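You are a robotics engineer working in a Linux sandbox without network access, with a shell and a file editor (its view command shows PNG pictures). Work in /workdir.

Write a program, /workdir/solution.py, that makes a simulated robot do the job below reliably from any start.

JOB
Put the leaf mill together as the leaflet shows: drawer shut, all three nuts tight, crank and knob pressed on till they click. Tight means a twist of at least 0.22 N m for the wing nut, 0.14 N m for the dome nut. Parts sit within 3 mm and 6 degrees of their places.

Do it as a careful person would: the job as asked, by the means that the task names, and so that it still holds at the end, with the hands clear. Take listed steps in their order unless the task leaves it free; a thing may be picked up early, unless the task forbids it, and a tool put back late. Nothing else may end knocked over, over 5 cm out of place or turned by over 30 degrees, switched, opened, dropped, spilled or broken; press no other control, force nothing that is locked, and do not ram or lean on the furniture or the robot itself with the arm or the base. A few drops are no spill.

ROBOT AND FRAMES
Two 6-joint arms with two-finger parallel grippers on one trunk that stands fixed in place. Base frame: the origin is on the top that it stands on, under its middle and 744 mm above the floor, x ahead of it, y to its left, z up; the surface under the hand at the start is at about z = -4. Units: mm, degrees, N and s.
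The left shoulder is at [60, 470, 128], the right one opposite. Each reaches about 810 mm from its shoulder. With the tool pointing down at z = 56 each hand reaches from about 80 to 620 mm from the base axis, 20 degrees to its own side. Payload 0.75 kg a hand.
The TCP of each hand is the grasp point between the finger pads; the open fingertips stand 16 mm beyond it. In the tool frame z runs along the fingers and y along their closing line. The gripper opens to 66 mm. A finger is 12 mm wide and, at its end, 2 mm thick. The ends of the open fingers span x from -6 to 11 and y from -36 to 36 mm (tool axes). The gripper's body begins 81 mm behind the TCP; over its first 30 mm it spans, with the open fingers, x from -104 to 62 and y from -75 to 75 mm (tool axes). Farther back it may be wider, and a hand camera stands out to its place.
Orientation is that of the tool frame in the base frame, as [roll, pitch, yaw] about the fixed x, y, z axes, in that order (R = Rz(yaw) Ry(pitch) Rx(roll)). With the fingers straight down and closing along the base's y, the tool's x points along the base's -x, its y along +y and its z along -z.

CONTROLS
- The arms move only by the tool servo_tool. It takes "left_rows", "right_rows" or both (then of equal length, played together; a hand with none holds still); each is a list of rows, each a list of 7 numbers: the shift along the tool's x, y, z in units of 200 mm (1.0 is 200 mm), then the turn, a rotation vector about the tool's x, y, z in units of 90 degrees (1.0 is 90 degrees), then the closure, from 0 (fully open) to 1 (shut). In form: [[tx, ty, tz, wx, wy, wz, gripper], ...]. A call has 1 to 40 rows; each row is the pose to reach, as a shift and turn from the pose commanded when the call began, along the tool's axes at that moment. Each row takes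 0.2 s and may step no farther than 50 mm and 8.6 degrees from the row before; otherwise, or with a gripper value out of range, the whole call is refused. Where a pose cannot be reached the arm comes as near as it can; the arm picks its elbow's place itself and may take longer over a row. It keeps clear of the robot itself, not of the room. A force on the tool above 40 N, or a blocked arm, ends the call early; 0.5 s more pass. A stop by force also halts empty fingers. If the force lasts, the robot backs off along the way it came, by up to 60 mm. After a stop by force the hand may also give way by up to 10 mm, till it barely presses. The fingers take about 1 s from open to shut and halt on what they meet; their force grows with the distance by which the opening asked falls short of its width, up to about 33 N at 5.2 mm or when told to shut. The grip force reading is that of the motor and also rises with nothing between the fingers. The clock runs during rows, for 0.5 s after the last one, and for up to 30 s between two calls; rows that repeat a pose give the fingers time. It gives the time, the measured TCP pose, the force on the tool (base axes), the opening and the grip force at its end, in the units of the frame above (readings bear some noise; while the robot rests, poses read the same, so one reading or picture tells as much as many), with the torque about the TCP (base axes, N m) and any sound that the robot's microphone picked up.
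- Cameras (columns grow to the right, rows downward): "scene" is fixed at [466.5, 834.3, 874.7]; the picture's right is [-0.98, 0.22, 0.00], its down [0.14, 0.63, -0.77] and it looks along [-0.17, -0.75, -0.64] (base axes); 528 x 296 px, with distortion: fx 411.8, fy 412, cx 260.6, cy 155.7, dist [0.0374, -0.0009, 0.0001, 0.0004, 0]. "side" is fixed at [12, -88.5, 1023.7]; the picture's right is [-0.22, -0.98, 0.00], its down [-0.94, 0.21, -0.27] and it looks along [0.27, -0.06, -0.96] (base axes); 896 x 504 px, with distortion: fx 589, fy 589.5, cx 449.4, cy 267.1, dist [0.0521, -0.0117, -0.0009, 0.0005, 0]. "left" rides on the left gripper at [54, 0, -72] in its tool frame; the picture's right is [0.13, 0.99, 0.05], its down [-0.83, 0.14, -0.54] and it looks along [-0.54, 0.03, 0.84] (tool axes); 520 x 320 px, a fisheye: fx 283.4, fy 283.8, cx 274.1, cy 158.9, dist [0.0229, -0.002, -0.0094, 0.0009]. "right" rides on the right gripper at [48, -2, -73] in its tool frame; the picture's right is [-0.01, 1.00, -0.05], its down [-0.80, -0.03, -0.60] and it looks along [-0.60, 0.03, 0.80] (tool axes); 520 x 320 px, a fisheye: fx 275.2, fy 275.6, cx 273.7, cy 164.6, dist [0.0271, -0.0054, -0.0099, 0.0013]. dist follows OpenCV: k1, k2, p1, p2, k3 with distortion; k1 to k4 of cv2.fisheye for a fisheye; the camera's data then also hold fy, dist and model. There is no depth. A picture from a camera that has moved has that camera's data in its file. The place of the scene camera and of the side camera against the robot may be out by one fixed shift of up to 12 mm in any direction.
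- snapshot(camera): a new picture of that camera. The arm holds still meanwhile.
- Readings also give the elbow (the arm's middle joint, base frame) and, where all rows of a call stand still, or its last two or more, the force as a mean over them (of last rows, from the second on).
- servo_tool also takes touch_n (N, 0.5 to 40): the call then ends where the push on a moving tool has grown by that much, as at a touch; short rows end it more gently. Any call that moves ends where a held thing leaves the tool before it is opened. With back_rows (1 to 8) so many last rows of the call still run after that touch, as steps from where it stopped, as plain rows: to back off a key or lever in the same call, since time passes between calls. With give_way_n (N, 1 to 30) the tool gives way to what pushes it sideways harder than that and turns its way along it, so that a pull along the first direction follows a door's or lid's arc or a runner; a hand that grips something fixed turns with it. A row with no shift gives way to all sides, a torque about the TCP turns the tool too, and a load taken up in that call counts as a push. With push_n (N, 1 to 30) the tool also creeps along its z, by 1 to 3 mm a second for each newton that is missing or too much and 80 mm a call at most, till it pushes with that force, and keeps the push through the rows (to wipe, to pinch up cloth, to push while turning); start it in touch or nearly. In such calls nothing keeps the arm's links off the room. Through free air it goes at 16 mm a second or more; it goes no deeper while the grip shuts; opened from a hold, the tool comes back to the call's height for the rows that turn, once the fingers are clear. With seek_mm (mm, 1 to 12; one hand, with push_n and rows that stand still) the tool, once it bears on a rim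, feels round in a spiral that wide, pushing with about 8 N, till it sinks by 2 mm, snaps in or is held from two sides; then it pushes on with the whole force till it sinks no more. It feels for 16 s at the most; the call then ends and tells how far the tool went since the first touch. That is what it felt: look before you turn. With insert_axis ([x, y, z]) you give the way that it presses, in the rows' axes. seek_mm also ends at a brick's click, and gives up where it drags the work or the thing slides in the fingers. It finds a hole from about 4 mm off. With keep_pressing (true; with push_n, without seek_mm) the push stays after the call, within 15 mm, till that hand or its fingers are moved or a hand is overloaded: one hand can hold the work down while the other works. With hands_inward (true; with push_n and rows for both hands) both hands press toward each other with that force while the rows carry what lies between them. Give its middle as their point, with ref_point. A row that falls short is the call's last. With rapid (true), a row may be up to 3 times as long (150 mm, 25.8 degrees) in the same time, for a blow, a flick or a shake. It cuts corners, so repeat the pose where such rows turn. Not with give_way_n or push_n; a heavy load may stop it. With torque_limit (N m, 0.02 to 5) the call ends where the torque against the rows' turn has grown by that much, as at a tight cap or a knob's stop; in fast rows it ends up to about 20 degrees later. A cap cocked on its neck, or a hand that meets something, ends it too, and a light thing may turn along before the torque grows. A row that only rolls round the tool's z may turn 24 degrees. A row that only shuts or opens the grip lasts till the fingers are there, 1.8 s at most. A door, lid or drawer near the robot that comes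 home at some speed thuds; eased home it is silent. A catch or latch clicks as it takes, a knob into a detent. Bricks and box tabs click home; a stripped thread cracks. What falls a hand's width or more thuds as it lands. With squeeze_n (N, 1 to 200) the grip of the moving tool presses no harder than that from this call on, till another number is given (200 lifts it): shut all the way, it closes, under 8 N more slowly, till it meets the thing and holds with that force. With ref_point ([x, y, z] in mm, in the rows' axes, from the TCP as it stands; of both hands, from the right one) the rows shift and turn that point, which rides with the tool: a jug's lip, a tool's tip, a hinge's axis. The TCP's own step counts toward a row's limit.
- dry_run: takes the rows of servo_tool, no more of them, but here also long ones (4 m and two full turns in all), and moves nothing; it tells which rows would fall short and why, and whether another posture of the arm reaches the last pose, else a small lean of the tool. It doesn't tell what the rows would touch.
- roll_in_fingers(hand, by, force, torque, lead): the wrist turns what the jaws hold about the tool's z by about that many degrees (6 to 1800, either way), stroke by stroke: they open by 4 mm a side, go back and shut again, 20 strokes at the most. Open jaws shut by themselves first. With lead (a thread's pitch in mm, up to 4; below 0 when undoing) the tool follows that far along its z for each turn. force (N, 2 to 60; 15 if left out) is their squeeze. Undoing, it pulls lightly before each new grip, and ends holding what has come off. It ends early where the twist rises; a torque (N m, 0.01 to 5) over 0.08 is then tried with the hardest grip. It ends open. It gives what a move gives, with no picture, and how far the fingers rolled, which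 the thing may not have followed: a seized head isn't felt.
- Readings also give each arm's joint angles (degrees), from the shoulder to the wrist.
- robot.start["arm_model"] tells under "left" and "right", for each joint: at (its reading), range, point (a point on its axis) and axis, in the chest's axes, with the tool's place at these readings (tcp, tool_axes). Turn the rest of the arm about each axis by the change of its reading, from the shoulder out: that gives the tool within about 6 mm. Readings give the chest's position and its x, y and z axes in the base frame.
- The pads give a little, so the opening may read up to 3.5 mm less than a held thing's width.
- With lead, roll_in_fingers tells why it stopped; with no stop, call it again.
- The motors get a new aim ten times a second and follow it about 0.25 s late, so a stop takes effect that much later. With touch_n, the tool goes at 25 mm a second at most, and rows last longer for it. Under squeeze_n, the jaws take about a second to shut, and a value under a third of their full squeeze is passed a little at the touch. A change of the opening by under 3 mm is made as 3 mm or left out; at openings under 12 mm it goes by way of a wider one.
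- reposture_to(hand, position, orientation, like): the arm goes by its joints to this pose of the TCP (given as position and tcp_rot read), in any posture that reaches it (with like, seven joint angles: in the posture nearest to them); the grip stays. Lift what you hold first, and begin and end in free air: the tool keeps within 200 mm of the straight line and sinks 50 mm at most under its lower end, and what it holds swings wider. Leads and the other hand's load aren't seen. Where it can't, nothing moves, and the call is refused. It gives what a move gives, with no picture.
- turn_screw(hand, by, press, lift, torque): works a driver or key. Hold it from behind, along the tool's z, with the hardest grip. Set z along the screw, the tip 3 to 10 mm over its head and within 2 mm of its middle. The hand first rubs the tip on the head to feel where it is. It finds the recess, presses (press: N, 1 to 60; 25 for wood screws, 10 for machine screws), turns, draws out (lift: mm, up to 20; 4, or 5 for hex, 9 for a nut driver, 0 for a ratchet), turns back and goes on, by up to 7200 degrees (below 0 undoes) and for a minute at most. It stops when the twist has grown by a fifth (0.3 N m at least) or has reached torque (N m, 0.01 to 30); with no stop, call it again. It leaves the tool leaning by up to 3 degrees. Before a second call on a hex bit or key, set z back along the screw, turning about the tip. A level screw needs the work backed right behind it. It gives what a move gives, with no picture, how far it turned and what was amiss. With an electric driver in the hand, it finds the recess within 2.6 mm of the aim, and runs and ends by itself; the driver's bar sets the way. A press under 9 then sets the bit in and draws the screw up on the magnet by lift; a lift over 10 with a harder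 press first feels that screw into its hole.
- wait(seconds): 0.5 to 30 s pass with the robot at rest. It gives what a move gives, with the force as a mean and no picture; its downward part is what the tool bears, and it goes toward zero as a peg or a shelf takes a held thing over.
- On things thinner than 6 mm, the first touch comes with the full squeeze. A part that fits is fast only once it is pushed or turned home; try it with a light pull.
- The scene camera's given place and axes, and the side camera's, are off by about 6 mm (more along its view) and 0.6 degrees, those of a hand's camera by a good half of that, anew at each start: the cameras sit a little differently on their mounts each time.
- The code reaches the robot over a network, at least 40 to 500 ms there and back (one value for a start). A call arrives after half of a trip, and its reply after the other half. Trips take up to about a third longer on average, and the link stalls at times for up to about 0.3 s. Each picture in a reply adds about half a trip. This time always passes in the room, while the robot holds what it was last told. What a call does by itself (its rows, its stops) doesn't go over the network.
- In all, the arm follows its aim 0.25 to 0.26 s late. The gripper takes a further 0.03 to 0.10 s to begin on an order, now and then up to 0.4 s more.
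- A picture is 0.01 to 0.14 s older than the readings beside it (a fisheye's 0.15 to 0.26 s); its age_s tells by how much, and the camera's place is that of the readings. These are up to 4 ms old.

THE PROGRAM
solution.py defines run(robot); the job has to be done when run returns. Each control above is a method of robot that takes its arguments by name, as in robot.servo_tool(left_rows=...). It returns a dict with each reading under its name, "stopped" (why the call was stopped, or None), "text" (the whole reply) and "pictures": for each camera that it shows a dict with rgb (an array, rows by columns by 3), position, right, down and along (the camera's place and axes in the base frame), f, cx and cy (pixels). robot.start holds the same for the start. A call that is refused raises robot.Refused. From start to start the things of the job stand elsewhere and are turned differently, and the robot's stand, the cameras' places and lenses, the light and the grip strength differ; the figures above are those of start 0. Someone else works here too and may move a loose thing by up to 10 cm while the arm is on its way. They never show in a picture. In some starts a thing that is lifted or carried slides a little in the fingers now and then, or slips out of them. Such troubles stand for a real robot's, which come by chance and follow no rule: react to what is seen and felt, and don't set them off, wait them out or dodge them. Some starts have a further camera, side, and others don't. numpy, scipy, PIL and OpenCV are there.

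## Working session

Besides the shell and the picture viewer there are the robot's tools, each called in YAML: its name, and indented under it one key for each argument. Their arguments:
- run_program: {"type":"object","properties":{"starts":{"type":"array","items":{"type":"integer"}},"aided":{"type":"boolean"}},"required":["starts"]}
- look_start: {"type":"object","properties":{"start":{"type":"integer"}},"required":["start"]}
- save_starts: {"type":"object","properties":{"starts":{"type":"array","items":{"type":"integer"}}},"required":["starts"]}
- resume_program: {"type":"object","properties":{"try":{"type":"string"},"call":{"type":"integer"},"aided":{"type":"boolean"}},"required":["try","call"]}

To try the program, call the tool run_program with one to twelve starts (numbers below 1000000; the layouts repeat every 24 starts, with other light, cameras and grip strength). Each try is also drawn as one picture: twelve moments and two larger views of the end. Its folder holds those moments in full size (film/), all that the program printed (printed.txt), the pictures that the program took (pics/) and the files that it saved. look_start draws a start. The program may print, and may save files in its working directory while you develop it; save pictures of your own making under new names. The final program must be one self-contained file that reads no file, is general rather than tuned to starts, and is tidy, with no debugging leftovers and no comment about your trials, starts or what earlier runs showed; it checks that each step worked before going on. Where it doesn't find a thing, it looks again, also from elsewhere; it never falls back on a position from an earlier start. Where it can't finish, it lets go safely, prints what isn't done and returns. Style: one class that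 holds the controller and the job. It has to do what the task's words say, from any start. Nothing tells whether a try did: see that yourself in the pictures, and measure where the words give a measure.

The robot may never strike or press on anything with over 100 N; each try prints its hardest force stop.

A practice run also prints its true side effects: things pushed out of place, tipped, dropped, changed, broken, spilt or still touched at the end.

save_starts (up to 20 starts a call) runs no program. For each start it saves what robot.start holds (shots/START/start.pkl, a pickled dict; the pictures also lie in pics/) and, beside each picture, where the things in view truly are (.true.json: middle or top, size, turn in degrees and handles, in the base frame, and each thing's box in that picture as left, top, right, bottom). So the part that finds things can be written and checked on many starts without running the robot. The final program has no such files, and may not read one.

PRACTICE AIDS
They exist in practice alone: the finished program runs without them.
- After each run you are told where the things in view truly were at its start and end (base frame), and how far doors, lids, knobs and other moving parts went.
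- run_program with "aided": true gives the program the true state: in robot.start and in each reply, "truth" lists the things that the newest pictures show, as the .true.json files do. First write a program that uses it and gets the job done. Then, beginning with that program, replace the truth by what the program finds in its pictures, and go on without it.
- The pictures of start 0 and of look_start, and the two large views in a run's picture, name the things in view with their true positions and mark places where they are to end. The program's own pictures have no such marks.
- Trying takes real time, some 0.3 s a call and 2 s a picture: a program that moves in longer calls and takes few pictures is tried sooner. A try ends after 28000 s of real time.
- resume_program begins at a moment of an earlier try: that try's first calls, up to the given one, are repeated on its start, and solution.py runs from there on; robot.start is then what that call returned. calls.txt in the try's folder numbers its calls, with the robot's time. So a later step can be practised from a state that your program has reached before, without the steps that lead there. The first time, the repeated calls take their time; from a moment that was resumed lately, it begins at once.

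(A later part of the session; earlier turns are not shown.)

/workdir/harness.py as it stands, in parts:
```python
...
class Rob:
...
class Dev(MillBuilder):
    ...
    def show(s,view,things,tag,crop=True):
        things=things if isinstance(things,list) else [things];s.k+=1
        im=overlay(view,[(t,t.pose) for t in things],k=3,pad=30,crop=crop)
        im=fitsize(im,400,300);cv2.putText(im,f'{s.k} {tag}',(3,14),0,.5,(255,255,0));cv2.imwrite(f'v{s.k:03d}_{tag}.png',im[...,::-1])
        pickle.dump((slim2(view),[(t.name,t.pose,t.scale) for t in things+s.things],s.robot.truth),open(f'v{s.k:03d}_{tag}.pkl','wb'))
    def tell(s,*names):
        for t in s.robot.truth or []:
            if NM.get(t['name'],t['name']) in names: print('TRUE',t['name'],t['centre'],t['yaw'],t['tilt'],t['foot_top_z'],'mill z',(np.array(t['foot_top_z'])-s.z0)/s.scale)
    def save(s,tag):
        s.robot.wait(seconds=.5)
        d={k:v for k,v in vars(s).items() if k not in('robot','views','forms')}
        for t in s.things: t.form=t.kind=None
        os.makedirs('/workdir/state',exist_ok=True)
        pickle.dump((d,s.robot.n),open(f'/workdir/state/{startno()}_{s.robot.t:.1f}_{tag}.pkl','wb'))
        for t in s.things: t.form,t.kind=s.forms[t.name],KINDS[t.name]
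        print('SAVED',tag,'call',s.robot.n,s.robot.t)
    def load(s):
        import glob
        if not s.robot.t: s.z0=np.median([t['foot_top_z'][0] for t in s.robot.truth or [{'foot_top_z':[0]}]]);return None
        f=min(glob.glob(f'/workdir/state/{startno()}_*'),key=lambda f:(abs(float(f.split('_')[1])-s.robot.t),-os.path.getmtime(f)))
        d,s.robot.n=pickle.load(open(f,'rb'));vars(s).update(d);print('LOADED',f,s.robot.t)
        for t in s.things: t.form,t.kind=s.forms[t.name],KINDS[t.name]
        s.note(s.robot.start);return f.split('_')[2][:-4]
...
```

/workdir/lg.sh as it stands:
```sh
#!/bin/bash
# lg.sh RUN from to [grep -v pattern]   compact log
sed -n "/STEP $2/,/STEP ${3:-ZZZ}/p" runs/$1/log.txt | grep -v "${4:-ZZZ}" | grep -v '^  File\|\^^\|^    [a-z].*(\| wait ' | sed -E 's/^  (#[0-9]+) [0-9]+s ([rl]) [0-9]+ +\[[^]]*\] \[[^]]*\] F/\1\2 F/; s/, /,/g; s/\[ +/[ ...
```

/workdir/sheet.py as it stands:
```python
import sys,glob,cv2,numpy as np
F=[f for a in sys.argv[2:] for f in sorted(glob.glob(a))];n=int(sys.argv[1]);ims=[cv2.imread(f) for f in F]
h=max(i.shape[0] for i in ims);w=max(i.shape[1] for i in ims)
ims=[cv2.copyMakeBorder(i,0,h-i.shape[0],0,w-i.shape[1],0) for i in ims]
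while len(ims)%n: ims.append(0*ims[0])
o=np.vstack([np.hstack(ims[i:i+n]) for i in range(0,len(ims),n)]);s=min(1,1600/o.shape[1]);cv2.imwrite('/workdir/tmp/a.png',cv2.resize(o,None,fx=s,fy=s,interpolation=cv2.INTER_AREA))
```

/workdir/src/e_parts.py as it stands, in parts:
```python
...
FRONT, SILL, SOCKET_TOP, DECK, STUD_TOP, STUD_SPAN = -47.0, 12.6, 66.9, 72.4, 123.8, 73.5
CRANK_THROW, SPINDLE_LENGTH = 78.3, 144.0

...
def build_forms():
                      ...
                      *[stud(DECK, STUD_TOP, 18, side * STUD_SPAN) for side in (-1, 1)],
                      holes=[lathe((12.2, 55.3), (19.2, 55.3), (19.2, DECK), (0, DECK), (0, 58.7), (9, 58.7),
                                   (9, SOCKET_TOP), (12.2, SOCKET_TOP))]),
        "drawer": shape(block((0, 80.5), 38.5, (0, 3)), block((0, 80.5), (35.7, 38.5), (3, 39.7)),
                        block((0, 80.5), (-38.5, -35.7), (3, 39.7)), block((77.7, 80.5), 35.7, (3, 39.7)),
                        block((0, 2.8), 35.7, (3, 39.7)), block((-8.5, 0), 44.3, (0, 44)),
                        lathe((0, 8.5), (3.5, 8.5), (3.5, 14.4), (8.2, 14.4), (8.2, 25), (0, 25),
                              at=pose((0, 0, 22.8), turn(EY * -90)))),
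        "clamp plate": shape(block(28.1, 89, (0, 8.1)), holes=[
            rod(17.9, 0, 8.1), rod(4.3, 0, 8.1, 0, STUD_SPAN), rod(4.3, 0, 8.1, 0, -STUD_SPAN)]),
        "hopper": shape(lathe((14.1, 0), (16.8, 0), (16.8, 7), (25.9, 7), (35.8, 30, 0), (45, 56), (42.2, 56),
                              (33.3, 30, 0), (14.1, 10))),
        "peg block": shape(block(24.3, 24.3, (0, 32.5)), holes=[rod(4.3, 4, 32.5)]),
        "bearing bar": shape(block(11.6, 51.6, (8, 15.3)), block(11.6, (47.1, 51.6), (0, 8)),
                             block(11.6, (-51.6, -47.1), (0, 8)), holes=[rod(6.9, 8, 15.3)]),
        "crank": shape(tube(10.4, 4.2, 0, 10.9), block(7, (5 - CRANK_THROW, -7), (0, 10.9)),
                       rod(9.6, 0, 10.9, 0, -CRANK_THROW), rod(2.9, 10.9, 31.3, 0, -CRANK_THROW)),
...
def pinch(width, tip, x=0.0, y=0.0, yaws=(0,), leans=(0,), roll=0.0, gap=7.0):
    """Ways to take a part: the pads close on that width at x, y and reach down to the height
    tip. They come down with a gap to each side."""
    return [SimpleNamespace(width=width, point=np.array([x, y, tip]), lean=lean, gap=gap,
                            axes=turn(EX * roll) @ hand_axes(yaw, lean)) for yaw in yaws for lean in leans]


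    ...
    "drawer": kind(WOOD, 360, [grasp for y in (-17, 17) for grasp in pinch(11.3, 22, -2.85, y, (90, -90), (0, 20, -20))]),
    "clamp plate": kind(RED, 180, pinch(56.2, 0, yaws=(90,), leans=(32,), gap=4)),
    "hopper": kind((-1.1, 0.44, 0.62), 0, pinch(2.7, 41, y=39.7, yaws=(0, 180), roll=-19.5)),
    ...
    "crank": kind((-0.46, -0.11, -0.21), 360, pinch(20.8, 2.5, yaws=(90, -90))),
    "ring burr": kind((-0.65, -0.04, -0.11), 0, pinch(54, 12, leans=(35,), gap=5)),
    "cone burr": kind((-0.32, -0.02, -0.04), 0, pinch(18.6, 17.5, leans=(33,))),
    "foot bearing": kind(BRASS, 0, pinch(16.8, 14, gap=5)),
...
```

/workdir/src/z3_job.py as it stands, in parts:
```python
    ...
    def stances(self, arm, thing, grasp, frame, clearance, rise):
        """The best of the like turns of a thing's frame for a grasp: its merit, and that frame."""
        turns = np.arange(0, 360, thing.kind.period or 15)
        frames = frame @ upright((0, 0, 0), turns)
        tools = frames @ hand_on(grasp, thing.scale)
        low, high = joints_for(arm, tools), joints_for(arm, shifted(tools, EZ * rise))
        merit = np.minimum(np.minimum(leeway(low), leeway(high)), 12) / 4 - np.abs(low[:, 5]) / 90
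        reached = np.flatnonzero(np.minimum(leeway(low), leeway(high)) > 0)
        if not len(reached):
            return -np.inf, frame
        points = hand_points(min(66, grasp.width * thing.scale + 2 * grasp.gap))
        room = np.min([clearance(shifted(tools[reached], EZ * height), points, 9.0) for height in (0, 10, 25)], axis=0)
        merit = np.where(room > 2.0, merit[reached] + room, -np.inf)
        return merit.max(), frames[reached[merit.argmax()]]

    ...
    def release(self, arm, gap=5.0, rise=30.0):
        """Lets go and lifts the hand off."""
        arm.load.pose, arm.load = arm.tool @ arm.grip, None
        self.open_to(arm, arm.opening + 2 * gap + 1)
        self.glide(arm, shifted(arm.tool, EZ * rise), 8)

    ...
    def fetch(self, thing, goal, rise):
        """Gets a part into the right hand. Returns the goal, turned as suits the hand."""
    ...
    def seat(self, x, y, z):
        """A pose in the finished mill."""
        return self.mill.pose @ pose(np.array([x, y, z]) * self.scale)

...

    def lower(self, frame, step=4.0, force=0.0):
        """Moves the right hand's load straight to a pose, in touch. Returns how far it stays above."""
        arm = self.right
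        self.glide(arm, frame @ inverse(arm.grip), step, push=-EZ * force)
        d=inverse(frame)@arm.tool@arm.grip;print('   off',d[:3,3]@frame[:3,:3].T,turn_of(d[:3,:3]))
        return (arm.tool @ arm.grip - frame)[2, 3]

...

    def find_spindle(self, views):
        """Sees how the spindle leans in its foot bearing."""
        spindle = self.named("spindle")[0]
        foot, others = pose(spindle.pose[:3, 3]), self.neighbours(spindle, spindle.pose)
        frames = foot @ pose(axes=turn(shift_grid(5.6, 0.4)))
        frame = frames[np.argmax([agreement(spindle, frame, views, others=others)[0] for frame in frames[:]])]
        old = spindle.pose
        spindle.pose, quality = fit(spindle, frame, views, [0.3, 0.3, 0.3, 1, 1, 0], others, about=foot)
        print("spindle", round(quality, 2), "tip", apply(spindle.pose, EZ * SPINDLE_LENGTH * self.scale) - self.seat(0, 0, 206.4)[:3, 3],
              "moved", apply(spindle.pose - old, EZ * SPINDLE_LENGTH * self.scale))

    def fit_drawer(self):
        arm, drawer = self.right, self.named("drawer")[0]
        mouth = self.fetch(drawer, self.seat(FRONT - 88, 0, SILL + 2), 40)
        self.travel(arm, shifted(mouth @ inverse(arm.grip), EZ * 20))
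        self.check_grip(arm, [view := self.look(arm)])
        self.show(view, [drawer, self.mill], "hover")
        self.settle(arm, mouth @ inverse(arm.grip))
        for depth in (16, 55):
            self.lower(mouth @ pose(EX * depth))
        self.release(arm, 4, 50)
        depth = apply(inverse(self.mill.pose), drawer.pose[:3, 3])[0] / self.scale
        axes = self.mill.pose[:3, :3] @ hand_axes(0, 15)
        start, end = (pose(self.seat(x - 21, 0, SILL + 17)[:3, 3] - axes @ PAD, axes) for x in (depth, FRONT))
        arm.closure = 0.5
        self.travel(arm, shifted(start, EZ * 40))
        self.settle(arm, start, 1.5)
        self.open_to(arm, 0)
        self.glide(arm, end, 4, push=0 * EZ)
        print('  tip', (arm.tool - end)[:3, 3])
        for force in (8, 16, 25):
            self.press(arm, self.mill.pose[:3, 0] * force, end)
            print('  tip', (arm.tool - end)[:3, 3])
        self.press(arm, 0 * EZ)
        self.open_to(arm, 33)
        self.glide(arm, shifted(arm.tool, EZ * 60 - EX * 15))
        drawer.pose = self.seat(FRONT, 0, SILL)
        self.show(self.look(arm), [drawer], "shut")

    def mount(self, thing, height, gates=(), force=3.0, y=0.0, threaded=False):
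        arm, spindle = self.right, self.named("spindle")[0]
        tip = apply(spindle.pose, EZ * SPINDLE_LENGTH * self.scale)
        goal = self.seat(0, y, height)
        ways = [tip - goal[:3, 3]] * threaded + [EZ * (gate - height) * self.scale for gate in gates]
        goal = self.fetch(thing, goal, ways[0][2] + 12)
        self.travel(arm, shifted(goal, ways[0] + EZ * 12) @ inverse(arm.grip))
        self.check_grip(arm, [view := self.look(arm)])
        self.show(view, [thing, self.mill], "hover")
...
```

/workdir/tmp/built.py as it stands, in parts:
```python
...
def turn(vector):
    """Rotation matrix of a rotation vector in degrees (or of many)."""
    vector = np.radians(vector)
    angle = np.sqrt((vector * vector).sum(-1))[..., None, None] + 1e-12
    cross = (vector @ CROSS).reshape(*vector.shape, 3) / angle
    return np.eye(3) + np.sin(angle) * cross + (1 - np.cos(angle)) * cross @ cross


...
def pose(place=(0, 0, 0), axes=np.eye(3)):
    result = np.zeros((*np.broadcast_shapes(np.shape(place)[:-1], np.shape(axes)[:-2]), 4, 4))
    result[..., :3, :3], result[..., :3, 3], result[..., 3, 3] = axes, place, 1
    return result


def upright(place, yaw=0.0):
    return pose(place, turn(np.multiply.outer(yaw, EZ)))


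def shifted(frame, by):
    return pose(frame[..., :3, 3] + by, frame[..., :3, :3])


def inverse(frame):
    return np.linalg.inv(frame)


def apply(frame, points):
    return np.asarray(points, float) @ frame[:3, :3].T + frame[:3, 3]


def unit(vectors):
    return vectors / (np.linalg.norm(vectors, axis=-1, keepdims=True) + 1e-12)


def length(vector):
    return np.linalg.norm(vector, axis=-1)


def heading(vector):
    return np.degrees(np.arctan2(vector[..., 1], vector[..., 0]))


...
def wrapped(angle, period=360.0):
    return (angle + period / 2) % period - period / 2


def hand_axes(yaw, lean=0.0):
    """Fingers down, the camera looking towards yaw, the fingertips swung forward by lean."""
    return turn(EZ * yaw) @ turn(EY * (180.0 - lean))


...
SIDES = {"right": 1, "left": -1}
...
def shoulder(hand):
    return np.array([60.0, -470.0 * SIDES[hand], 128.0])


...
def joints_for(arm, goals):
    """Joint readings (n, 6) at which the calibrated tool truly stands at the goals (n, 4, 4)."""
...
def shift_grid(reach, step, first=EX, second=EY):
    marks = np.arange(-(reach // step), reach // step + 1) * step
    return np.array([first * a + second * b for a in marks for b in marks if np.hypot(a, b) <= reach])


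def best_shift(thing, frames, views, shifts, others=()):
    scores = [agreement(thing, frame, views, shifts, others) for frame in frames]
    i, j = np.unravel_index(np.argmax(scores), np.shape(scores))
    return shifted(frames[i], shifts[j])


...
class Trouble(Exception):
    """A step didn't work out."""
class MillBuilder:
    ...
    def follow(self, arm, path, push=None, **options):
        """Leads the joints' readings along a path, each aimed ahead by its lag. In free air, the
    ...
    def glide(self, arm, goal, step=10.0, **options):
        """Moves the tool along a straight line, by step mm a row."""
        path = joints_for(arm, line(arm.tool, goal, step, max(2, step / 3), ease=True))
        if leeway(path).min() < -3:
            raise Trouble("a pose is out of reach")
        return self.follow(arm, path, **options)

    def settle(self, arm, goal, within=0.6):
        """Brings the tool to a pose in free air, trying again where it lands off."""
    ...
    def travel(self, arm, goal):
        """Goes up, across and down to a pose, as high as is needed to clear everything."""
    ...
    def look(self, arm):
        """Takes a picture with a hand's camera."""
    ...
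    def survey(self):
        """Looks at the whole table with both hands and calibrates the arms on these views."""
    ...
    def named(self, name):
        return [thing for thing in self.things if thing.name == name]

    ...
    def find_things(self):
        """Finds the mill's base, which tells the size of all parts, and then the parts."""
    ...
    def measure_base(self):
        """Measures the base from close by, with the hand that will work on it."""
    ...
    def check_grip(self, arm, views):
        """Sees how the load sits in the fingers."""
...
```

```bash
cd /workdir && python3 -c "
from lib import *
import glob
L={}
for s in range(24):
    T={}
    for f in glob.glob(f'shots/{s}/pics/*.true.json'):
        d=json.load(open(f));d=d if isinstance(d,list) else d.get('things',d)
        for t in d: T[(t['name'],round(t['centre'][0]/9),round(t['centre'][1]/9))]=t
    L[s]=list(T.values())
    near=sorted((round(length(np.array(t['centre'][:2])-shoulder(h)[:2])),t['name'],h[0]) for t in T.values() for h in SIDES)[:2]
    print(s,len(T),near)
pickle.dump(L,open('data/layouts.pkl','wb'))
"
```

```text
0 16 [(203, 'foot bearing', 'r'), (238, 'dome nut', 'r')]
1 16 [(165, 'ring burr', 'r'), (238, 'spacer', 'l')]
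2 16 [(155, 'ring burr', 'r'), (195, 'flanged bush', 'r')]
3 16 [(180, 'cone burr', 'r'), (225, 'ring burr', 'r')]
4 16 [(154, 'ring burr', 'r'), (231, 'wing nut', 'r')]
5 16 [(185, 'ring burr', 'r'), (189, 'cone burr', 'r')]
6 16 [(158, 'ring burr', 'r'), (230, 'dome nut', 'r')]
7 16 [(186, 'cone burr', 'r'), (225, 'ring burr', 'r')]
8 16 [(143, 'ring burr', 'r'), (174, 'cone burr', 'r')]
9 16 [(198, 'cone burr', 'r'), (205, 'dome nut', 'r')]
10 16 [(188, 'cone burr', 'r'), (199, 'ring burr', 'r')]
11 16 [(160, 'ring burr', 'r'), (208, 'flanged bush', 'r')]
12 16 [(136, 'ring burr', 'r'), (148, 'cone burr', 'r')]
13 16 [(178, 'dome nut', 'r'), (218, 'flanged bush', 'r')]
14 16 [(159, 'ring burr', 'r'), (179, 'cone burr', 'r')]
15 16 [(154, 'dome nut', 'r'), (155, 'ring burr', 'r')]
16 16 [(172, 'ring burr', 'r'), (219, 'flanged bush', 'r')]
17 16 [(239, 'spacer', 'l'), (266, 'cone burr', 'r')]
18 16 [(133, 'dome nut', 'r'), (138, 'ring burr', 'r')]
19 16 [(158, 'ring burr', 'r'), (166, 'nylon collar', 'r')]
20 16 [(167, 'ring burr', 'r'), (207, 'dome nut', 'r')]
21 16 [(141, 'ring burr', 'r'), (177, 'cone burr', 'r')]
22 16 [(163, 'ring burr', 'r'), (240, 'dome nut', 'r')]
23 16 [(141, 'ring burr', 'r'), (246, 'foot bearing', 'r')]
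```

```bash
cd /workdir
python3 - <<'E'
p='src/e_parts.py';s=open(p).read()
s=s.replace('CRANK_THROW, SPINDLE_LENGTH = 78.3, 144.0','CRANK_THROW, SPINDLE_LENGTH = 78.3, 145.0')
s=s.replace('yaws=(90,), leans=(32,), gap=4','yaws=(90,), leans=(24, 30), gap=4')
s=s.replace('pinch(54, 12, leans=(35,), gap=5)','pinch(54, 14, leans=(26, 31, 36), gap=5)')
s=s.replace('pinch(18.6, 17.5, leans=(33,))','pinch(18.6, 17.5, leans=(26, 32))')
open(p,'w').write(s)
p='src/z3_job.py';s=open(p).read()
s=s.replace('''        merit = np.where(room > 2.0, merit[reached] + room, -np.inf)
''','''        cramped = [max(0, 130 - length((apply(tool, points) - shoulder(arm.name))[:, :2]).min()) for tool in tools[reached]]
        merit = np.where(room > 2.0, merit[reached] + room - np.divide(cramped, 3), -np.inf)
''')
a=s.index("    def lower(");b=s.index("    def find_spindle")
s=s[:a]+'''    def feed(self, frame, step=4.0):
        """Moves the right hand's load straight to a pose, in touch. Returns by how much it falls short."""
        arm = self.right
        goal = frame @ inverse(arm.grip)
        way = unit(goal[:3, 3] - arm.tool[:3, 3])
        self.glide(arm, goal, step, push=0 * EZ, touch_n=14)
        d=inverse(frame)@arm.tool@arm.grip;print('   off',d[:3,3]@frame[:3,:3].T,'z',round((arm.tool@arm.grip-self.mill.pose)[2,3]/self.scale,1))
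        return (goal - arm.tool)[:3, 3] @ way

    def press(self, arm, force, tool=None):
        """Presses with a force where the tool stands."""
        if self.follow(arm, joints_for(arm, [arm.tool if tool is None else tool] * 5), push=force)["stopped"]:
            raise Trouble("a press was stopped")

    def sink(self, frames, swivel=0.0):
        """Leads the load down through these poses. Where it catches, it is lifted and tried a little aside."""
        arm, aside, tries = self.right, np.eye(4), 0
        for frame in frames:
            while self.feed(frame @ aside) > 2.2:
                tries += 1
                print("STUCK", arm.load.name, tries)
                if tries > 14:
                    raise Trouble(f"the {arm.load.name} doesn't go on")
                aside = upright(turn(EZ * 137.5 * tries) @ EX * 0.6 * tries ** 0.5, swivel * (tries % 3 - 1))
                above = shifted(frame @ aside, EZ * ((arm.tool @ arm.grip - frame)[2, 3] + 2.5))
                self.feed(above)
                self.settle(arm, above @ inverse(arm.grip), 0.8)
            aside = pose(aside[:3, 3] * 0.7)

'''+s[b:]
a=s.index("    def mount(")
s=s[:a]+'''    def tip(self):
        return apply(self.named("spindle")[0].pose, EZ * SPINDLE_LENGTH * self.scale)

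    def bring(self, thing, goal, gates, swivel=0.0):
        """Fetches a part and leads it down to its goal. Each gate tells where the part's foot is
        as it meets something, and for how many mm it has to go on slowly."""
        arm = self.right
        goal = self.fetch(thing, goal, gates[0][0][2] - goal[2, 3] + 12)
        entry = pose(gates[0][0], goal[:3, :3])
        self.travel(arm, shifted(entry, EZ * 12) @ inverse(arm.grip))
        self.check_grip(arm, [view := self.look(arm)])
        self.show(view, [thing, self.mill], "hover")
        self.settle(arm, shifted(entry, EZ * 3) @ inverse(arm.grip))
        frames = []
        for place, slow in gates:
            for depth in [-3] * bool(frames) + list(np.arange(4, slow + 5, 5)):
                spot = place + (goal[:3, 3] - place) * [1, 1, 0] * np.clip((depth - 4) / 7, 0, 1) - EZ * depth
                if spot[2] > goal[2, 3] + 1.5:
                    frames.append(pose(spot, goal[:3, :3]))
        self.sink(frames + [goal], swivel)
        return goal

    def mount(self, thing, goal, gates, force=5.0, tight=0.0, swivel=0.0):
        arm, spindle = self.right, self.named("spindle")[0]
        goal = shifted(self.bring(thing, shifted(goal, EZ * tight), gates, swivel), -EZ * tight)
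        for f in np.linspace(0, force, 2 + int(force // 8))[1:]:
            self.press(arm, -EZ * f, goal @ inverse(arm.grip))
            print("   pressed", f, (arm.tool @ arm.grip - goal)[:3, 3])
        self.press(arm, 0 * EZ)
        self.release(arm, 4, gates[0][0][2] - goal[2, 3] + 15)
        thing.pose = goal
        views = [self.look(arm)]
        if thing.name in ("spindle", "cone burr", "ring burr", "hopper", "bearing bar", "flanged bush", "nylon collar", "crank"):
            views = []
            for yaw in (10, 100):
                axes = hand_axes(yaw, 15)
                self.travel(arm, pose(self.seat(0, 0, 206)[:3, 3] - axes @ [-25, 0, 35], axes))
                views.append(self.look(arm))
            self.find_spindle(views)
        for view in views:
            self.show(view, [thing, spindle], "done")
'''
s=s.replace("            self.lower(mouth @ pose(EX * depth))","            self.feed(mouth @ pose(EX * depth))")
open(p,'w').write(s)
E
cat > solution.py <<'E'
import sys; sys.path.insert(0,'/workdir')
from harness import *
def run(robot):
    sys.stdout=open('log.txt','w',buffering=1)
    m=Dev(Rob(robot));tag=m.load();a=m.right;N=m.named
    S=lambda z,y=0:m.seat(0,y,z);P=lambda z,y=0:m.seat(0,y,z)[:3,3]
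    steps=[('found',lambda:(print('cal',m.survey(),m.table),m.find_things(),m.measure_base())),
      ('drawer',m.fit_drawer),
      ('foot bearing',lambda:m.mount(N('foot bearing')[0],S(58.7),[(P(SOCKET_TOP),0)],24,4.2)),
      ('spindle',lambda:m.mount(N('spindle')[0],S(62.4),[(P(82.1),20)],7)),
      ('cone burr',lambda:m.mount(N('cone burr')[0],S(82.1),[(m.tip(),30)])),
      ('ring burr',lambda:m.mount(N('ring burr')[0],S(DECK),[(P(207),0),(P(76.4),0)])),
      ('spacer',lambda:m.mount(N('spacer')[0],S(DECK,STUD_SPAN),[(P(STUD_TOP,STUD_SPAN),25)])),
      ('spacer2',lambda:m.mount(N('spacer')[1],S(DECK,-STUD_SPAN),[(P(STUD_TOP,-STUD_SPAN),25)])),
      ('clamp plate',lambda:m.mount(N('clamp plate')[0],S(99.4),[(P(207),0),(P(STUD_TOP),20)],swivel=.7)),
      ]
    try:
        for n,f in steps[[s[0] for s in steps].index(tag)+1 if tag else 0:]:
            print('STEP',n);f();m.tell(n.strip('2'),'spindle');m.save(n)
    except Exception: traceback.print_exc(file=sys.stdout)
E
```

```text
(no output)
```

resume_program:
  try: "020_start6"
  call: 194
  aided: true

```text
start 6: the program ran to its end; ended at 821 s after 217 calls; force stops 0; side effects: none; picture: runs/022_start6/film.png
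truly, at the start (base frame, mm): powder drawer middle [218.0, 38.0, 17.0], turned -134.0 degrees; foot bearing middle [271.0, -301.0, 7.0], turned -112.0 degrees; spindle middle [571.0, -329.0, 71.0], turned 43.0 degrees; cone burr middle [191.0, -238.0, 7.0], turned -101.0 degrees; ring burr middle [201.0, -398.0, 8.0], turned -66.0 degrees; spacer middle [292.0, 237.0, 8.0], turned -78.0 degrees; spacer middle [336.0, 258.0, 8.0], turned -96.0 degrees; clamp plate middle [453.0, -82.0, 12.0], turned -79.0 degrees; copper hopper middle [444.0, 153.0, 23.0], turned -71.0 degrees; bearing bar middle [387.0, -287.0, 3.0], turned -85.0 degrees; flanged bush middle [233.0, -146.0, 2.0], turned -63.0 degrees; nylon collar middle [267.0, -244.0, 1.0], turned -65.0 degrees; wing nut middle [180.0, 144.0, 5.0], turned -58.0 degrees; wing nut middle [330.0, 143.0, 5.0], turned -97.0 degrees; crank middle [476.0, -271.0, 10.0], turned -103.0 degrees; dome nut middle [283.0, -414.0, 5.0], turned -98.0 degrees
truly, at the end (base frame, mm): powder drawer middle [319.0, -84.0, 29.0], turned -89.0 degrees; spindle middle [341.0, -83.0, 129.0], turned -49.0 degrees; cone burr middle [340.0, -85.0, 89.0], turned -85.0 degrees; ring burr middle [339.0, -85.0, 81.0], turned 119.0 degrees; spacer middle [336.0, -12.0, 81.0], turned -107.0 degrees; spacer middle [340.0, -158.0, 81.0], turned -155.0 degrees; clamp plate middle [338.0, -86.0, 98.0], turned -88.0 degrees; copper hopper middle [444.0, 153.0, 23.0], turned -71.0 degrees; bearing bar middle [387.0, -287.0, 3.0], turned -85.0 degrees; flanged bush middle [233.0, -146.0, 2.0], turned -63.0 degrees; nylon collar middle [267.0, -244.0, 1.0], turned -65.0 degrees; wing nut middle [180.0, 144.0, 5.0], turned -58.0 degrees; wing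 nut middle [330.0, 143.0, 5.0], turned -97.0 degrees; crank middle [476.0, -271.0, 10.0], turned -103.0 degrees; dome nut middle [283.0, -414.0, 5.0], turned -98.0 degrees; crank knob middle [337.0, -363.0, 12.0], turned -120.0 degrees
```

```bash
cd /workdir && ./lg.sh 022_start6 "ring burr" ZZZ 'miss\|#.*[0-9] $'
```

```text
STEP ring burr
grasp ring burr right 16.968410085548648
refit ring burr 0.69 [-0.96 -1.93 -0. ]
width ring burr 54.0 53.65692539893024
grip ring burr 0.47 [-0.75 -0.38 0.21] [0.19 0.53 -0. ]
grip ring burr 0.67 [-0.18 0.15 0.47] [0.07 -0.25 -0. ]  off [-0.45 0.29 -0.29] z 202.7  off [-1.79 1.18 -0.46] z 79.0  off [-0.57 1.01 4.43] z 76.9
STUCK ring burr 1  off [-1.34 1.6 -1.63] z 77.7  off [-0.02 1.39 4.56] z 77.0
STUCK ring burr 2  off [-0.93 0.64 -1.24] z 78.3
 #232 486s r 6 {'touch_n': 14} [339.3,-92.4,98.7] [179.1,35.1,-103.2] F [-1.0,-0.1,-1.9] o 54.0 32.7 ["stopped in row 6 (right hand): the force on the tool changed by as   off [-0.06 -0.06 3.4 ] z 75.8
STUCK ring burr 3  off [-0.54 -1.92 -3.66] z 74.7  off [-0.02 1.11 4.88] z 77.3
STUCK ring burr 4  off [-1.64 1.4 -2.68] z 77.1  off [-0.01 0.96 2.27] z 74.7
STUCK ring burr 5  off [-1.2 -0.43 -0.95] z 76.2
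 #251 515s r 6 {'touch_n': 14} [339.5,-90.9,100.1] [179.0,35.1,-103.4] F [-1.3,-0.9,3.0] Tz -0.05 o 54.0 32.8 ["stopped in row 4 (right hand): the force on the tool chang  off [-0.05 0.44 4.86] z 77.3
STUCK ring burr 6  off [-0.53 -1.5 -3.33] z 76.5  off [0.81 -0.03 2.71] z 75.1
STUCK ring burr 7  off [0.04 -0.09 -0.73] z 76.9  off [-1.21 0.57 2.55] z 75.0
STUCK ring burr 8  off [-0.75 -1.7 -1.88] z 75.6
 #266 538s r 6 {'touch_n': 14} [338.3,-91.2,99.0] [178.7,35.2,-103.8] F [-1.4,-2.9,4.2] Tz 0.05 o 54.0 32.8 ["stopped in row 4 (right hand): the force on the tool changed  off [-0.17 -0.57 3.74] z 76.2
STUCK ring burr 9  off [-0.36 -1.38 -2.38] z 76.3  off [0.36 0.55 2.38] z 74.8
STUCK ring burr 10  off [-1.06 -0.09 -0.91] z 76.4  off [1.08 1.61 5.99] z 78.4
STUCK ring burr 11  off [0.45 0.61 -0.86] z 80.1  off [1.94 1.87 4.83] z 77.3
STUCK ring burr 12  off [1.52 0.25 0.64] z 80.4  off [0.08 0.92 1.82] z 74.2  pressed 5.0 [0.82 -0.22 0.01]
spindle 0.41 tip [5.45 5.34 1.47] moved [-0.93 0.9 -0.5 ]
TRUE spindle [341.0,-83.0,129.0] -49.0 3 [57.0,201.0] mill z [62.4 207.32]
TRUE ring burr [339.0,-85.0,81.0] 119.0 0 [67.0,94.0] mill z [72.46 99.63]
SAVED ring burr call 295 591.3
STEP spacer
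grasp spacer right -inf
grasp spacer left 23.8702215379378
grasp spacer right 23.67232671582187
refit spacer 0.84 [0.77 -0.22 0. ]
width spacer 16.0 17.090724386325927
grip spacer 0.57 [-0.51 -0.15 -0.05] [-0.09 0.09 0. ]
grasp spacer right 23.674126990964194
refit spacer 0.87 [-0.62 1.16 0. ]
width spacer 16.3 17.090724386325927
grip spacer 0.6 [0.5 -0.2 -0.06] [0.11 0.15 0. ]
grip spacer 0.61 [0.02 -0.07 -0.05] [-0.02 0.19 0. ]  off [-0.94 -0.26 0.15] z 119.9  off [0.08 0.86 -1.06] z 113.7  off [0.04 0.99 1.14] z 110.9  off [-0.34 0.47 0.95] z 105.6  off [-0.62 -0.25 -0.25] z 99.4  off [-0.2 0.45 0.55] z 95.2  off [-0.58 0.23 0.31] z 72.7  pressed 5.0 [-0.53 0.03 0.4 ]
TRUE spindle [341.0,-83.0,129.0] -49.0 3 [57.0,201.0] mill z [62.4 207.32]
TRUE spacer [336.0,-12.0,81.0] -107.0 0 [67.0,94.0] mill z [72.46 99.63]
TRUE spacer [336.0,258.0,8.0] -96.0 0 [-5.0,22.0] mill z [0. 27.17]
SAVED spacer call 340 679.9
STEP spacer2
grasp spacer right -inf
grasp spacer left 23.893571790709508
grasp spacer right 23.920693666594197
refit spacer 0.75 [0.87 0.07 0. ]
width spacer 16.0 17.090724386325927
grip spacer 0.54 [-0.42 -0.08 -0.07] [0.02 -0.13 0. ]
grasp spacer right 23.920217901514484
refit spacer 0.86 [-0.91 0.78 0. ]
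width spacer 16.3 17.090724386325927
grip spacer 0.6 [1.02 -0.21 -0.06] [0.07 0.26 0. ]
grip spacer 0.54 [0.07 -0.03 -0.06] [0. 0.12 0. ]  off [0.54 -0.17 0.55] z 120.3  off [0.09 -0.46 -0.28] z 114.5  off [-0.36 -0.56 -0.71] z 109.0  off [-0.22 -0.38 -0.83] z 103.8  off [-0.37 -0.5 -0.06] z 99.6  off [-0.31 -0.21 0.53] z 95.1  off [0.3 0.44 0.04] z 72.4  pressed 5.0 [0.29 0.35 0.04]
TRUE spindle [341.0,-83.0,129.0] -49.0 3 [57.0,201.0] mill z [62.4 207.32]
TRUE spacer [336.0,-12.0,81.0] -107.0 0 [67.0,94.0] mill z [72.46 99.63]
TRUE spacer [340.0,-158.0,81.0] -155.0 0 [67.0,94.0] mill z [72.46 99.63]
SAVED spacer2 call 385 771.2
STEP clamp plate
grasp clamp plate right 16.68702652491544
refit clamp plate 0.77 [-0.49 0.05 0. ]
width clamp plate 55.9 55.84294828555333
grip clamp plate 0.72 [0.19 -0.2 -0.59] [0.22 0.03 -0.07]
grip clamp plate 0.71 [0.21 0.06 -0.2 ] [-0.12 -0.02 -0.05]  off [-0.05 -0.14 -1.76] z 201.2  off [0.05 -0.74 -0.41] z 126.4  off [-1.43 -0.91 -0.16] z 119.6  off [-0.12 0.29 0.4 ] z 115.1  off [0.04 -0.34 -0.56] z 109.1  off [-0.67 -0.76 -0.94] z 103.7  off [-0.59 -0.91 0.79] z 100.2  pressed 5.0 [-0.53 -0.9 0.77]
TRUE spindle [341.0,-83.0,129.0] -49.0 3 [57.0,201.0] mill z [62.4 207.32]
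TRUE clamp plate [338.0,-86.0,98.0] -88.0 0 [94.0,102.0] mill z [99.63 107.68]
SAVED clamp plate call 411 820.9
```

```bash
cd /workdir && cp solution.py dev_steps.py && cat > solution.py <<'E'
import sys; sys.path.insert(0,'/workdir')
from harness import *
def run(robot):
    sys.stdout=open('log.txt','w',buffering=1)
    m=Dev(Rob(robot));tag=m.load();a=m.right;N=m.named
    S=lambda z,y=0:m.seat(0,y,z);P=lambda z,y=0:m.seat(0,y,z)[:3,3]
    def T():
        v=m.look(a)
        for t in m.robot.truth:
            if t['name']=='wing nut' and t['centre'][2]>50: print('TRUE',t['centre'],t['yaw'],t['tilt'],(np.array(t['foot_top_z'])-m.z0)/m.scale)
        return v
    try:
        print('STEP nut')
        nut=N('wing nut')[1];y=-STUD_SPAN
        m.fetch(nut,S(STUD_TOP,y),15)
        # hand heading in mill frame: spindle lies at +90; sweep from 150 to 30
        h0=heading(-inverse(a.grip)[:3,0])
        F=lambda z,h:S(z,y)@upright((0,0,0),h-h0)
        m.travel(a,F(STUD_TOP+12,150)@inverse(a.grip));m.check_grip(a,[v:=m.look(a)]);m.show(v,[nut,m.mill],'hover')
        m.settle(a,F(STUD_TOP+3,150)@inverse(a.grip));m.save('nuthover')
        for z in (121,118,115):
            s=m.feed(F(z,150));T()
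            if s>2: break
        z=(a.tool@a.grip-m.mill.pose)[2,3]/m.scale
        for h in (120,90,60,30):
            z-=.3;m.glide(a,F(z,h)@inverse(a.grip),12,push=-4*EZ);print('z',(a.tool@a.grip-m.mill.pose)[2,3]/m.scale);v=T()
        m.show(v,[nut],'turned');m.save('nutturned')
        m.press(a,5*EZ);print('pull z',(a.tool@a.grip-m.mill.pose)[2,3]/m.scale);T()
        m.feed(F(z,30))
        m.release(a,5,30);m.show(T(),[nut],'free');m.save('nutfree')
    except Exception: traceback.print_exc(file=sys.stdout)
E
```

```text
(no output)
```

resume_program:
  try: "022_start6"
  call: 411
  aided: true

```text
start 6: the program ran to its end; ended at 919 s after 55 calls; force stops 0; side effects: the hand isn't clear of mill nut1; picture: runs/023_start6/film.png
truly, at the start (base frame, mm): powder drawer middle [218.0, 38.0, 17.0], turned -134.0 degrees; foot bearing middle [271.0, -301.0, 7.0], turned -112.0 degrees; spindle middle [571.0, -329.0, 71.0], turned 43.0 degrees; cone burr middle [191.0, -238.0, 7.0], turned -101.0 degrees; ring burr middle [201.0, -398.0, 8.0], turned -66.0 degrees; spacer middle [292.0, 237.0, 8.0], turned -78.0 degrees; spacer middle [336.0, 258.0, 8.0], turned -96.0 degrees; clamp plate middle [453.0, -82.0, 12.0], turned -79.0 degrees; copper hopper middle [444.0, 153.0, 23.0], turned -71.0 degrees; bearing bar middle [387.0, -287.0, 3.0], turned -85.0 degrees; flanged bush middle [233.0, -146.0, 2.0], turned -63.0 degrees; nylon collar middle [267.0, -244.0, 1.0], turned -65.0 degrees; wing nut middle [180.0, 144.0, 5.0], turned -58.0 degrees; wing nut middle [330.0, 143.0, 5.0], turned -97.0 degrees; crank middle [476.0, -271.0, 10.0], turned -103.0 degrees; dome nut middle [283.0, -414.0, 5.0], turned -98.0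 degrees
truly, at the end (base frame, mm): powder drawer middle [319.0, -84.0, 29.0], turned -89.0 degrees; spindle middle [341.0, -83.0, 129.0], turned -49.0 degrees; cone burr middle [340.0, -85.0, 89.0], turned -85.0 degrees; ring burr middle [339.0, -85.0, 81.0], turned 119.0 degrees; spacer middle [336.0, -12.0, 81.0], turned -107.0 degrees; spacer middle [340.0, -158.0, 81.0], turned -155.0 degrees; clamp plate middle [338.0, -86.0, 98.0], turned -88.0 degrees; copper hopper middle [444.0, 153.0, 23.0], turned -71.0 degrees; bearing bar middle [387.0, -287.0, 3.0], turned -85.0 degrees; flanged bush middle [233.0, -146.0, 2.0], turned -63.0 degrees; nylon collar middle [267.0, -244.0, 1.0], turned -65.0 degrees; wing nut middle [180.0, 144.0, 5.0], turned -58.0 degrees; wing nut middle [340.0, -158.0, 120.0], turned -148.0 degrees; crank middle [476.0, -271.0, 10.0], turned -103.0 degrees; dome nut middle [283.0, -414.0, 5.0], turned -98.0 degrees; crank knob middle [337.0, -363.0, 12.0], turned -120.0 degrees
```

```bash
cd /workdir && W=260 ./lg.sh 023_start6 "nut" ZZZ 'miss' | sed -n '/nuthover/,$p'; python3 sheet.py 4 'runs/023_start6/v*.png'
```

```text
SAVED nuthover call 444 891.6
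 #445 893s r 6 {'touch_n': 14} [338.6,-159.8,132.2] [178.2,-0.1,-28.5] F [0.0,-0.2,0.8] o 15.6 33.5   off [-0.17 -0.56 -0.82] z 120.2
TRUE [340.0,-158.0,125.0] -29.0 0 [120.77 140.9 ]
 #447 895s r 5 {'touch_n': 14} [338.4,-159.0,130.7] [178.0,-0.1,-28.6] F [-2.4,-3.2,-0.4] o 15.6 32.9   off [-0.43 0.19 0.64] z 118.6
TRUE [340.0,-157.0,123.0] -29.0 0 [118.75 139.89]
 #449 897s r 5 {'touch_n': 14} [338.1,-159.6,128.0] [177.9,-0.1,-28.7] F [-3.2,-3.5,3.7] o 15.6 32.6   off [-0.75 -0.44 0.89] z 115.9
TRUE [340.0,-158.0,120.0] -29.0 0 [115.74 136.87]
#451r F [0.7,0.5,9.1] o 15.6 33.1 
z 115.87602223029045
TRUE [340.0,-158.0,120.0] -59.0 0 [115.74 136.87]
#453r F [1.8,2.5,6.8] Tz 0.07 o 15.6 33.2 
z 115.76005423481347
TRUE [340.0,-158.0,120.0] -88.0 0 [115.74 136.87]
#455r F [0.5,-0.4,6.5] o 15.6 32.5 
z 115.78748990648714
TRUE [340.0,-158.0,120.0] -118.0 0 [115.74 135.86]
#457r F [0.3,-0.2,13.3] Tz 0.05 o 15.6 33.2 
z 115.46637006317437
TRUE [340.0,-158.0,120.0] -148.0 0 [115.74 135.86]
SAVED nutturned call 459 910.8
#460r F [-1.1,0.0,-6.3] Tz 0.06 o 15.6 33.3 
pull z 115.37162597449151
TRUE [340.0,-158.0,120.0] -148.0 0 [115.74 135.86]
 #462 915s r 3 {'touch_n': 14} [346.8,-159.7,127.5] [-179.3,-1.4,-148.1] F [-0.9,-1.1,2.5] Tz 0.07 o 15.6 33.2   off [0.48 0.3 0.87] z 115.6
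#463r F [-0.8,-1.2,1.2] o 26.2 0.0 
#464r F [1.0,0.4,-1.9] o 26.2 0.0 
TRUE [340.0,-158.0,120.0] -148.0 0 [115.74 135.86]
SAVED nutfree call 466 919.4
```

View /workdir/tmp/a.png

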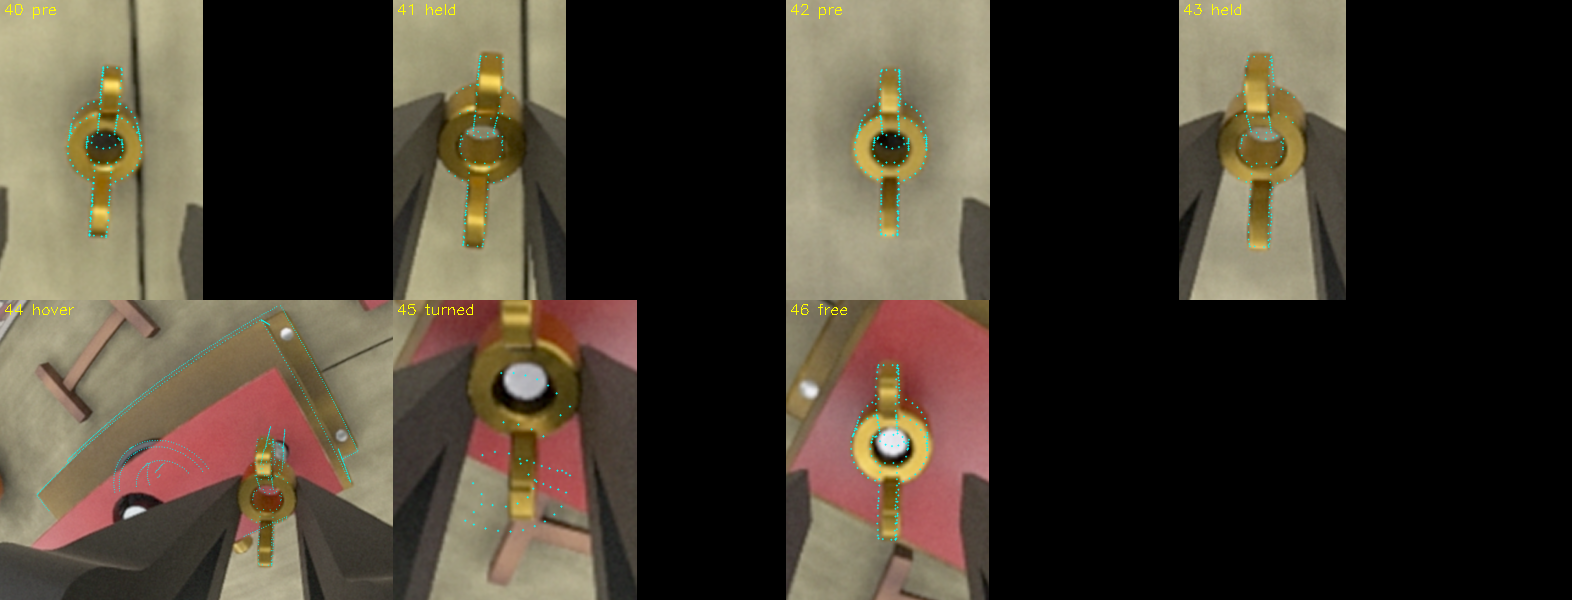

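```bash
cd /workdir
cat > solution.py <<'E'
import sys; sys.path.insert(0,'/workdir')
from harness import *
def run(robot):
    sys.stdout=open('log.txt','w',buffering=1)
    m=Dev(Rob(robot));tag=m.load();a=m.right;N=m.named
    S=lambda z,y=0:m.seat(0,y,z);P=lambda z,y=0:m.seat(0,y,z)[:3,3]
    def T():
        v=m.look(a)
        for t in m.robot.truth:
            if t['name']=='wing nut' and t['centre'][2]>50: print('TRUE',t['centre'],t['yaw'],t['tilt'],(np.array(t['foot_top_z'])-m.z0)/m.scale)
        return v
    try:
        print('STEP nut')
        nut=N('wing nut')[1];y=-STUD_SPAN;s=m.scale
        axes=m.mill.pose[:3,:3]@hand_axes(90)
        def at(angle,z):
            out=turn(EZ*angle)@EX
            return pose(P(z+10,y)+out*(7.9*s+2.5)+axes@([6.8,3.6,0]*(out@axes))-axes@PAD,axes)
        ang=heading(nut.pose[:3,0]);z=115.5
        a.closure=1;m.settle(a,shifted(at(ang,z),EZ*18),2);m.settle(a,at(ang,z),1.5)
        for k in range(9):
            path=joints_for(a,[at(ang-20*i,z) for i in range(1,19)])
            r=m.follow(a,path,push=0*EZ,touch_n=12);T();z=max(107.6,z-1.3)
            if r['stopped']: break
        d=apply(a.tool,PAD)-P(z,y);print('finger',d,heading(d))
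        m.glide(a,at(heading(d)+25,z),3,push=0*EZ);m.settle(a,shifted(a.tool,EZ*25),2)
        a.closure=1-21/66;m.settle(a,pose(P(z+35,y)-axes@PAD,axes),2);v=T()
        nut.pose=best_shift(nut,[S(107.6,y)@upright((0,0,0),w) for w in range(0,180,4)],[v],shift_grid(1,1));m.show(v,[nut],'spun');print('wings',heading(nut.pose[:3,1]))
        m.save('nutspun')
        w=heading(axes@-EX)+wrapped(heading(nut.pose[:3,1])-heading(axes@-EX)-40,180)+40
        def span(h,z):
            ax=turn(m.mill.pose[:3,0]*8)@hand_axes(h);return pose(P(z,y)-ax@PAD,ax)
        m.settle(a,span(w,107.6+26),1);m.settle(a,span(w,107.6+8),1)
        for h in (15,25,*range(30,120,4)):
            m.glide(a,span(w-h,107.6+8),6,push=0*EZ);print('h',h,wrapped(w-heading(-a.tool[:3,0])).round(1),a.torque[2]);T()
            if abs(a.torque[2])>.45: break
        m.glide(a,span(w-h+25,107.6+8),6,push=0*EZ);T();m.glide(a,shifted(a.tool,EZ*40));m.save('nuttight')
    except Exception: traceback.print_exc(file=sys.stdout)
E
```

```text
(no output)
```

resume_program:
  try: "023_start6"
  call: 466
  aided: true

```text
start 6: the program ran to its end; ended at 1021 s after 69 calls; force stops 0; side effects: none; picture: runs/024_start6/film.png
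truly, at the start (base frame, mm): powder drawer middle [218.0, 38.0, 17.0], turned -134.0 degrees; foot bearing middle [271.0, -301.0, 7.0], turned -112.0 degrees; spindle middle [571.0, -329.0, 71.0], turned 43.0 degrees; cone burr middle [191.0, -238.0, 7.0], turned -101.0 degrees; ring burr middle [201.0, -398.0, 8.0], turned -66.0 degrees; spacer middle [292.0, 237.0, 8.0], turned -78.0 degrees; spacer middle [336.0, 258.0, 8.0], turned -96.0 degrees; clamp plate middle [453.0, -82.0, 12.0], turned -79.0 degrees; copper hopper middle [444.0, 153.0, 23.0], turned -71.0 degrees; bearing bar middle [387.0, -287.0, 3.0], turned -85.0 degrees; flanged bush middle [233.0, -146.0, 2.0], turned -63.0 degrees; nylon collar middle [267.0, -244.0, 1.0], turned -65.0 degrees; wing nut middle [180.0, 144.0, 5.0], turned -58.0 degrees; wing nut middle [330.0, 143.0, 5.0], turned -97.0 degrees; crank middle [476.0, -271.0, 10.0], turned -103.0 degrees; dome nut middle [283.0, -414.0, 5.0], turned -98.0 degrees
truly, at the end (base frame, mm): powder drawer middle [319.0, -84.0, 29.0], turned -89.0 degrees; spindle middle [341.0, -83.0, 129.0], turned -49.0 degrees; cone burr middle [340.0, -85.0, 89.0], turned -85.0 degrees; ring burr middle [339.0, -85.0, 81.0], turned 119.0 degrees; clamp plate middle [338.0, -86.0, 98.0], turned -88.0 degrees; copper hopper middle [444.0, 153.0, 23.0], turned -71.0 degrees; bearing bar middle [387.0, -287.0, 3.0], turned -85.0 degrees; flanged bush middle [233.0, -146.0, 2.0], turned -63.0 degrees; nylon collar middle [267.0, -244.0, 1.0], turned -65.0 degrees; wing nut middle [180.0, 144.0, 5.0], turned -58.0 degrees; wing nut middle [340.0, -158.0, 120.0], turned 126.0 degrees; crank middle [476.0, -271.0, 10.0], turned -103.0 degrees;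 dome nut middle [283.0, -414.0, 5.0], turned -98.0 degrees; crank knob middle [337.0, -363.0, 12.0], turned -120.0 degrees; plate rest middle [451.0, -55.0, 1.0], turned -78.0 degrees; plunger middle [344.0, 407.0, 22.0], turned -109.0 degrees
```

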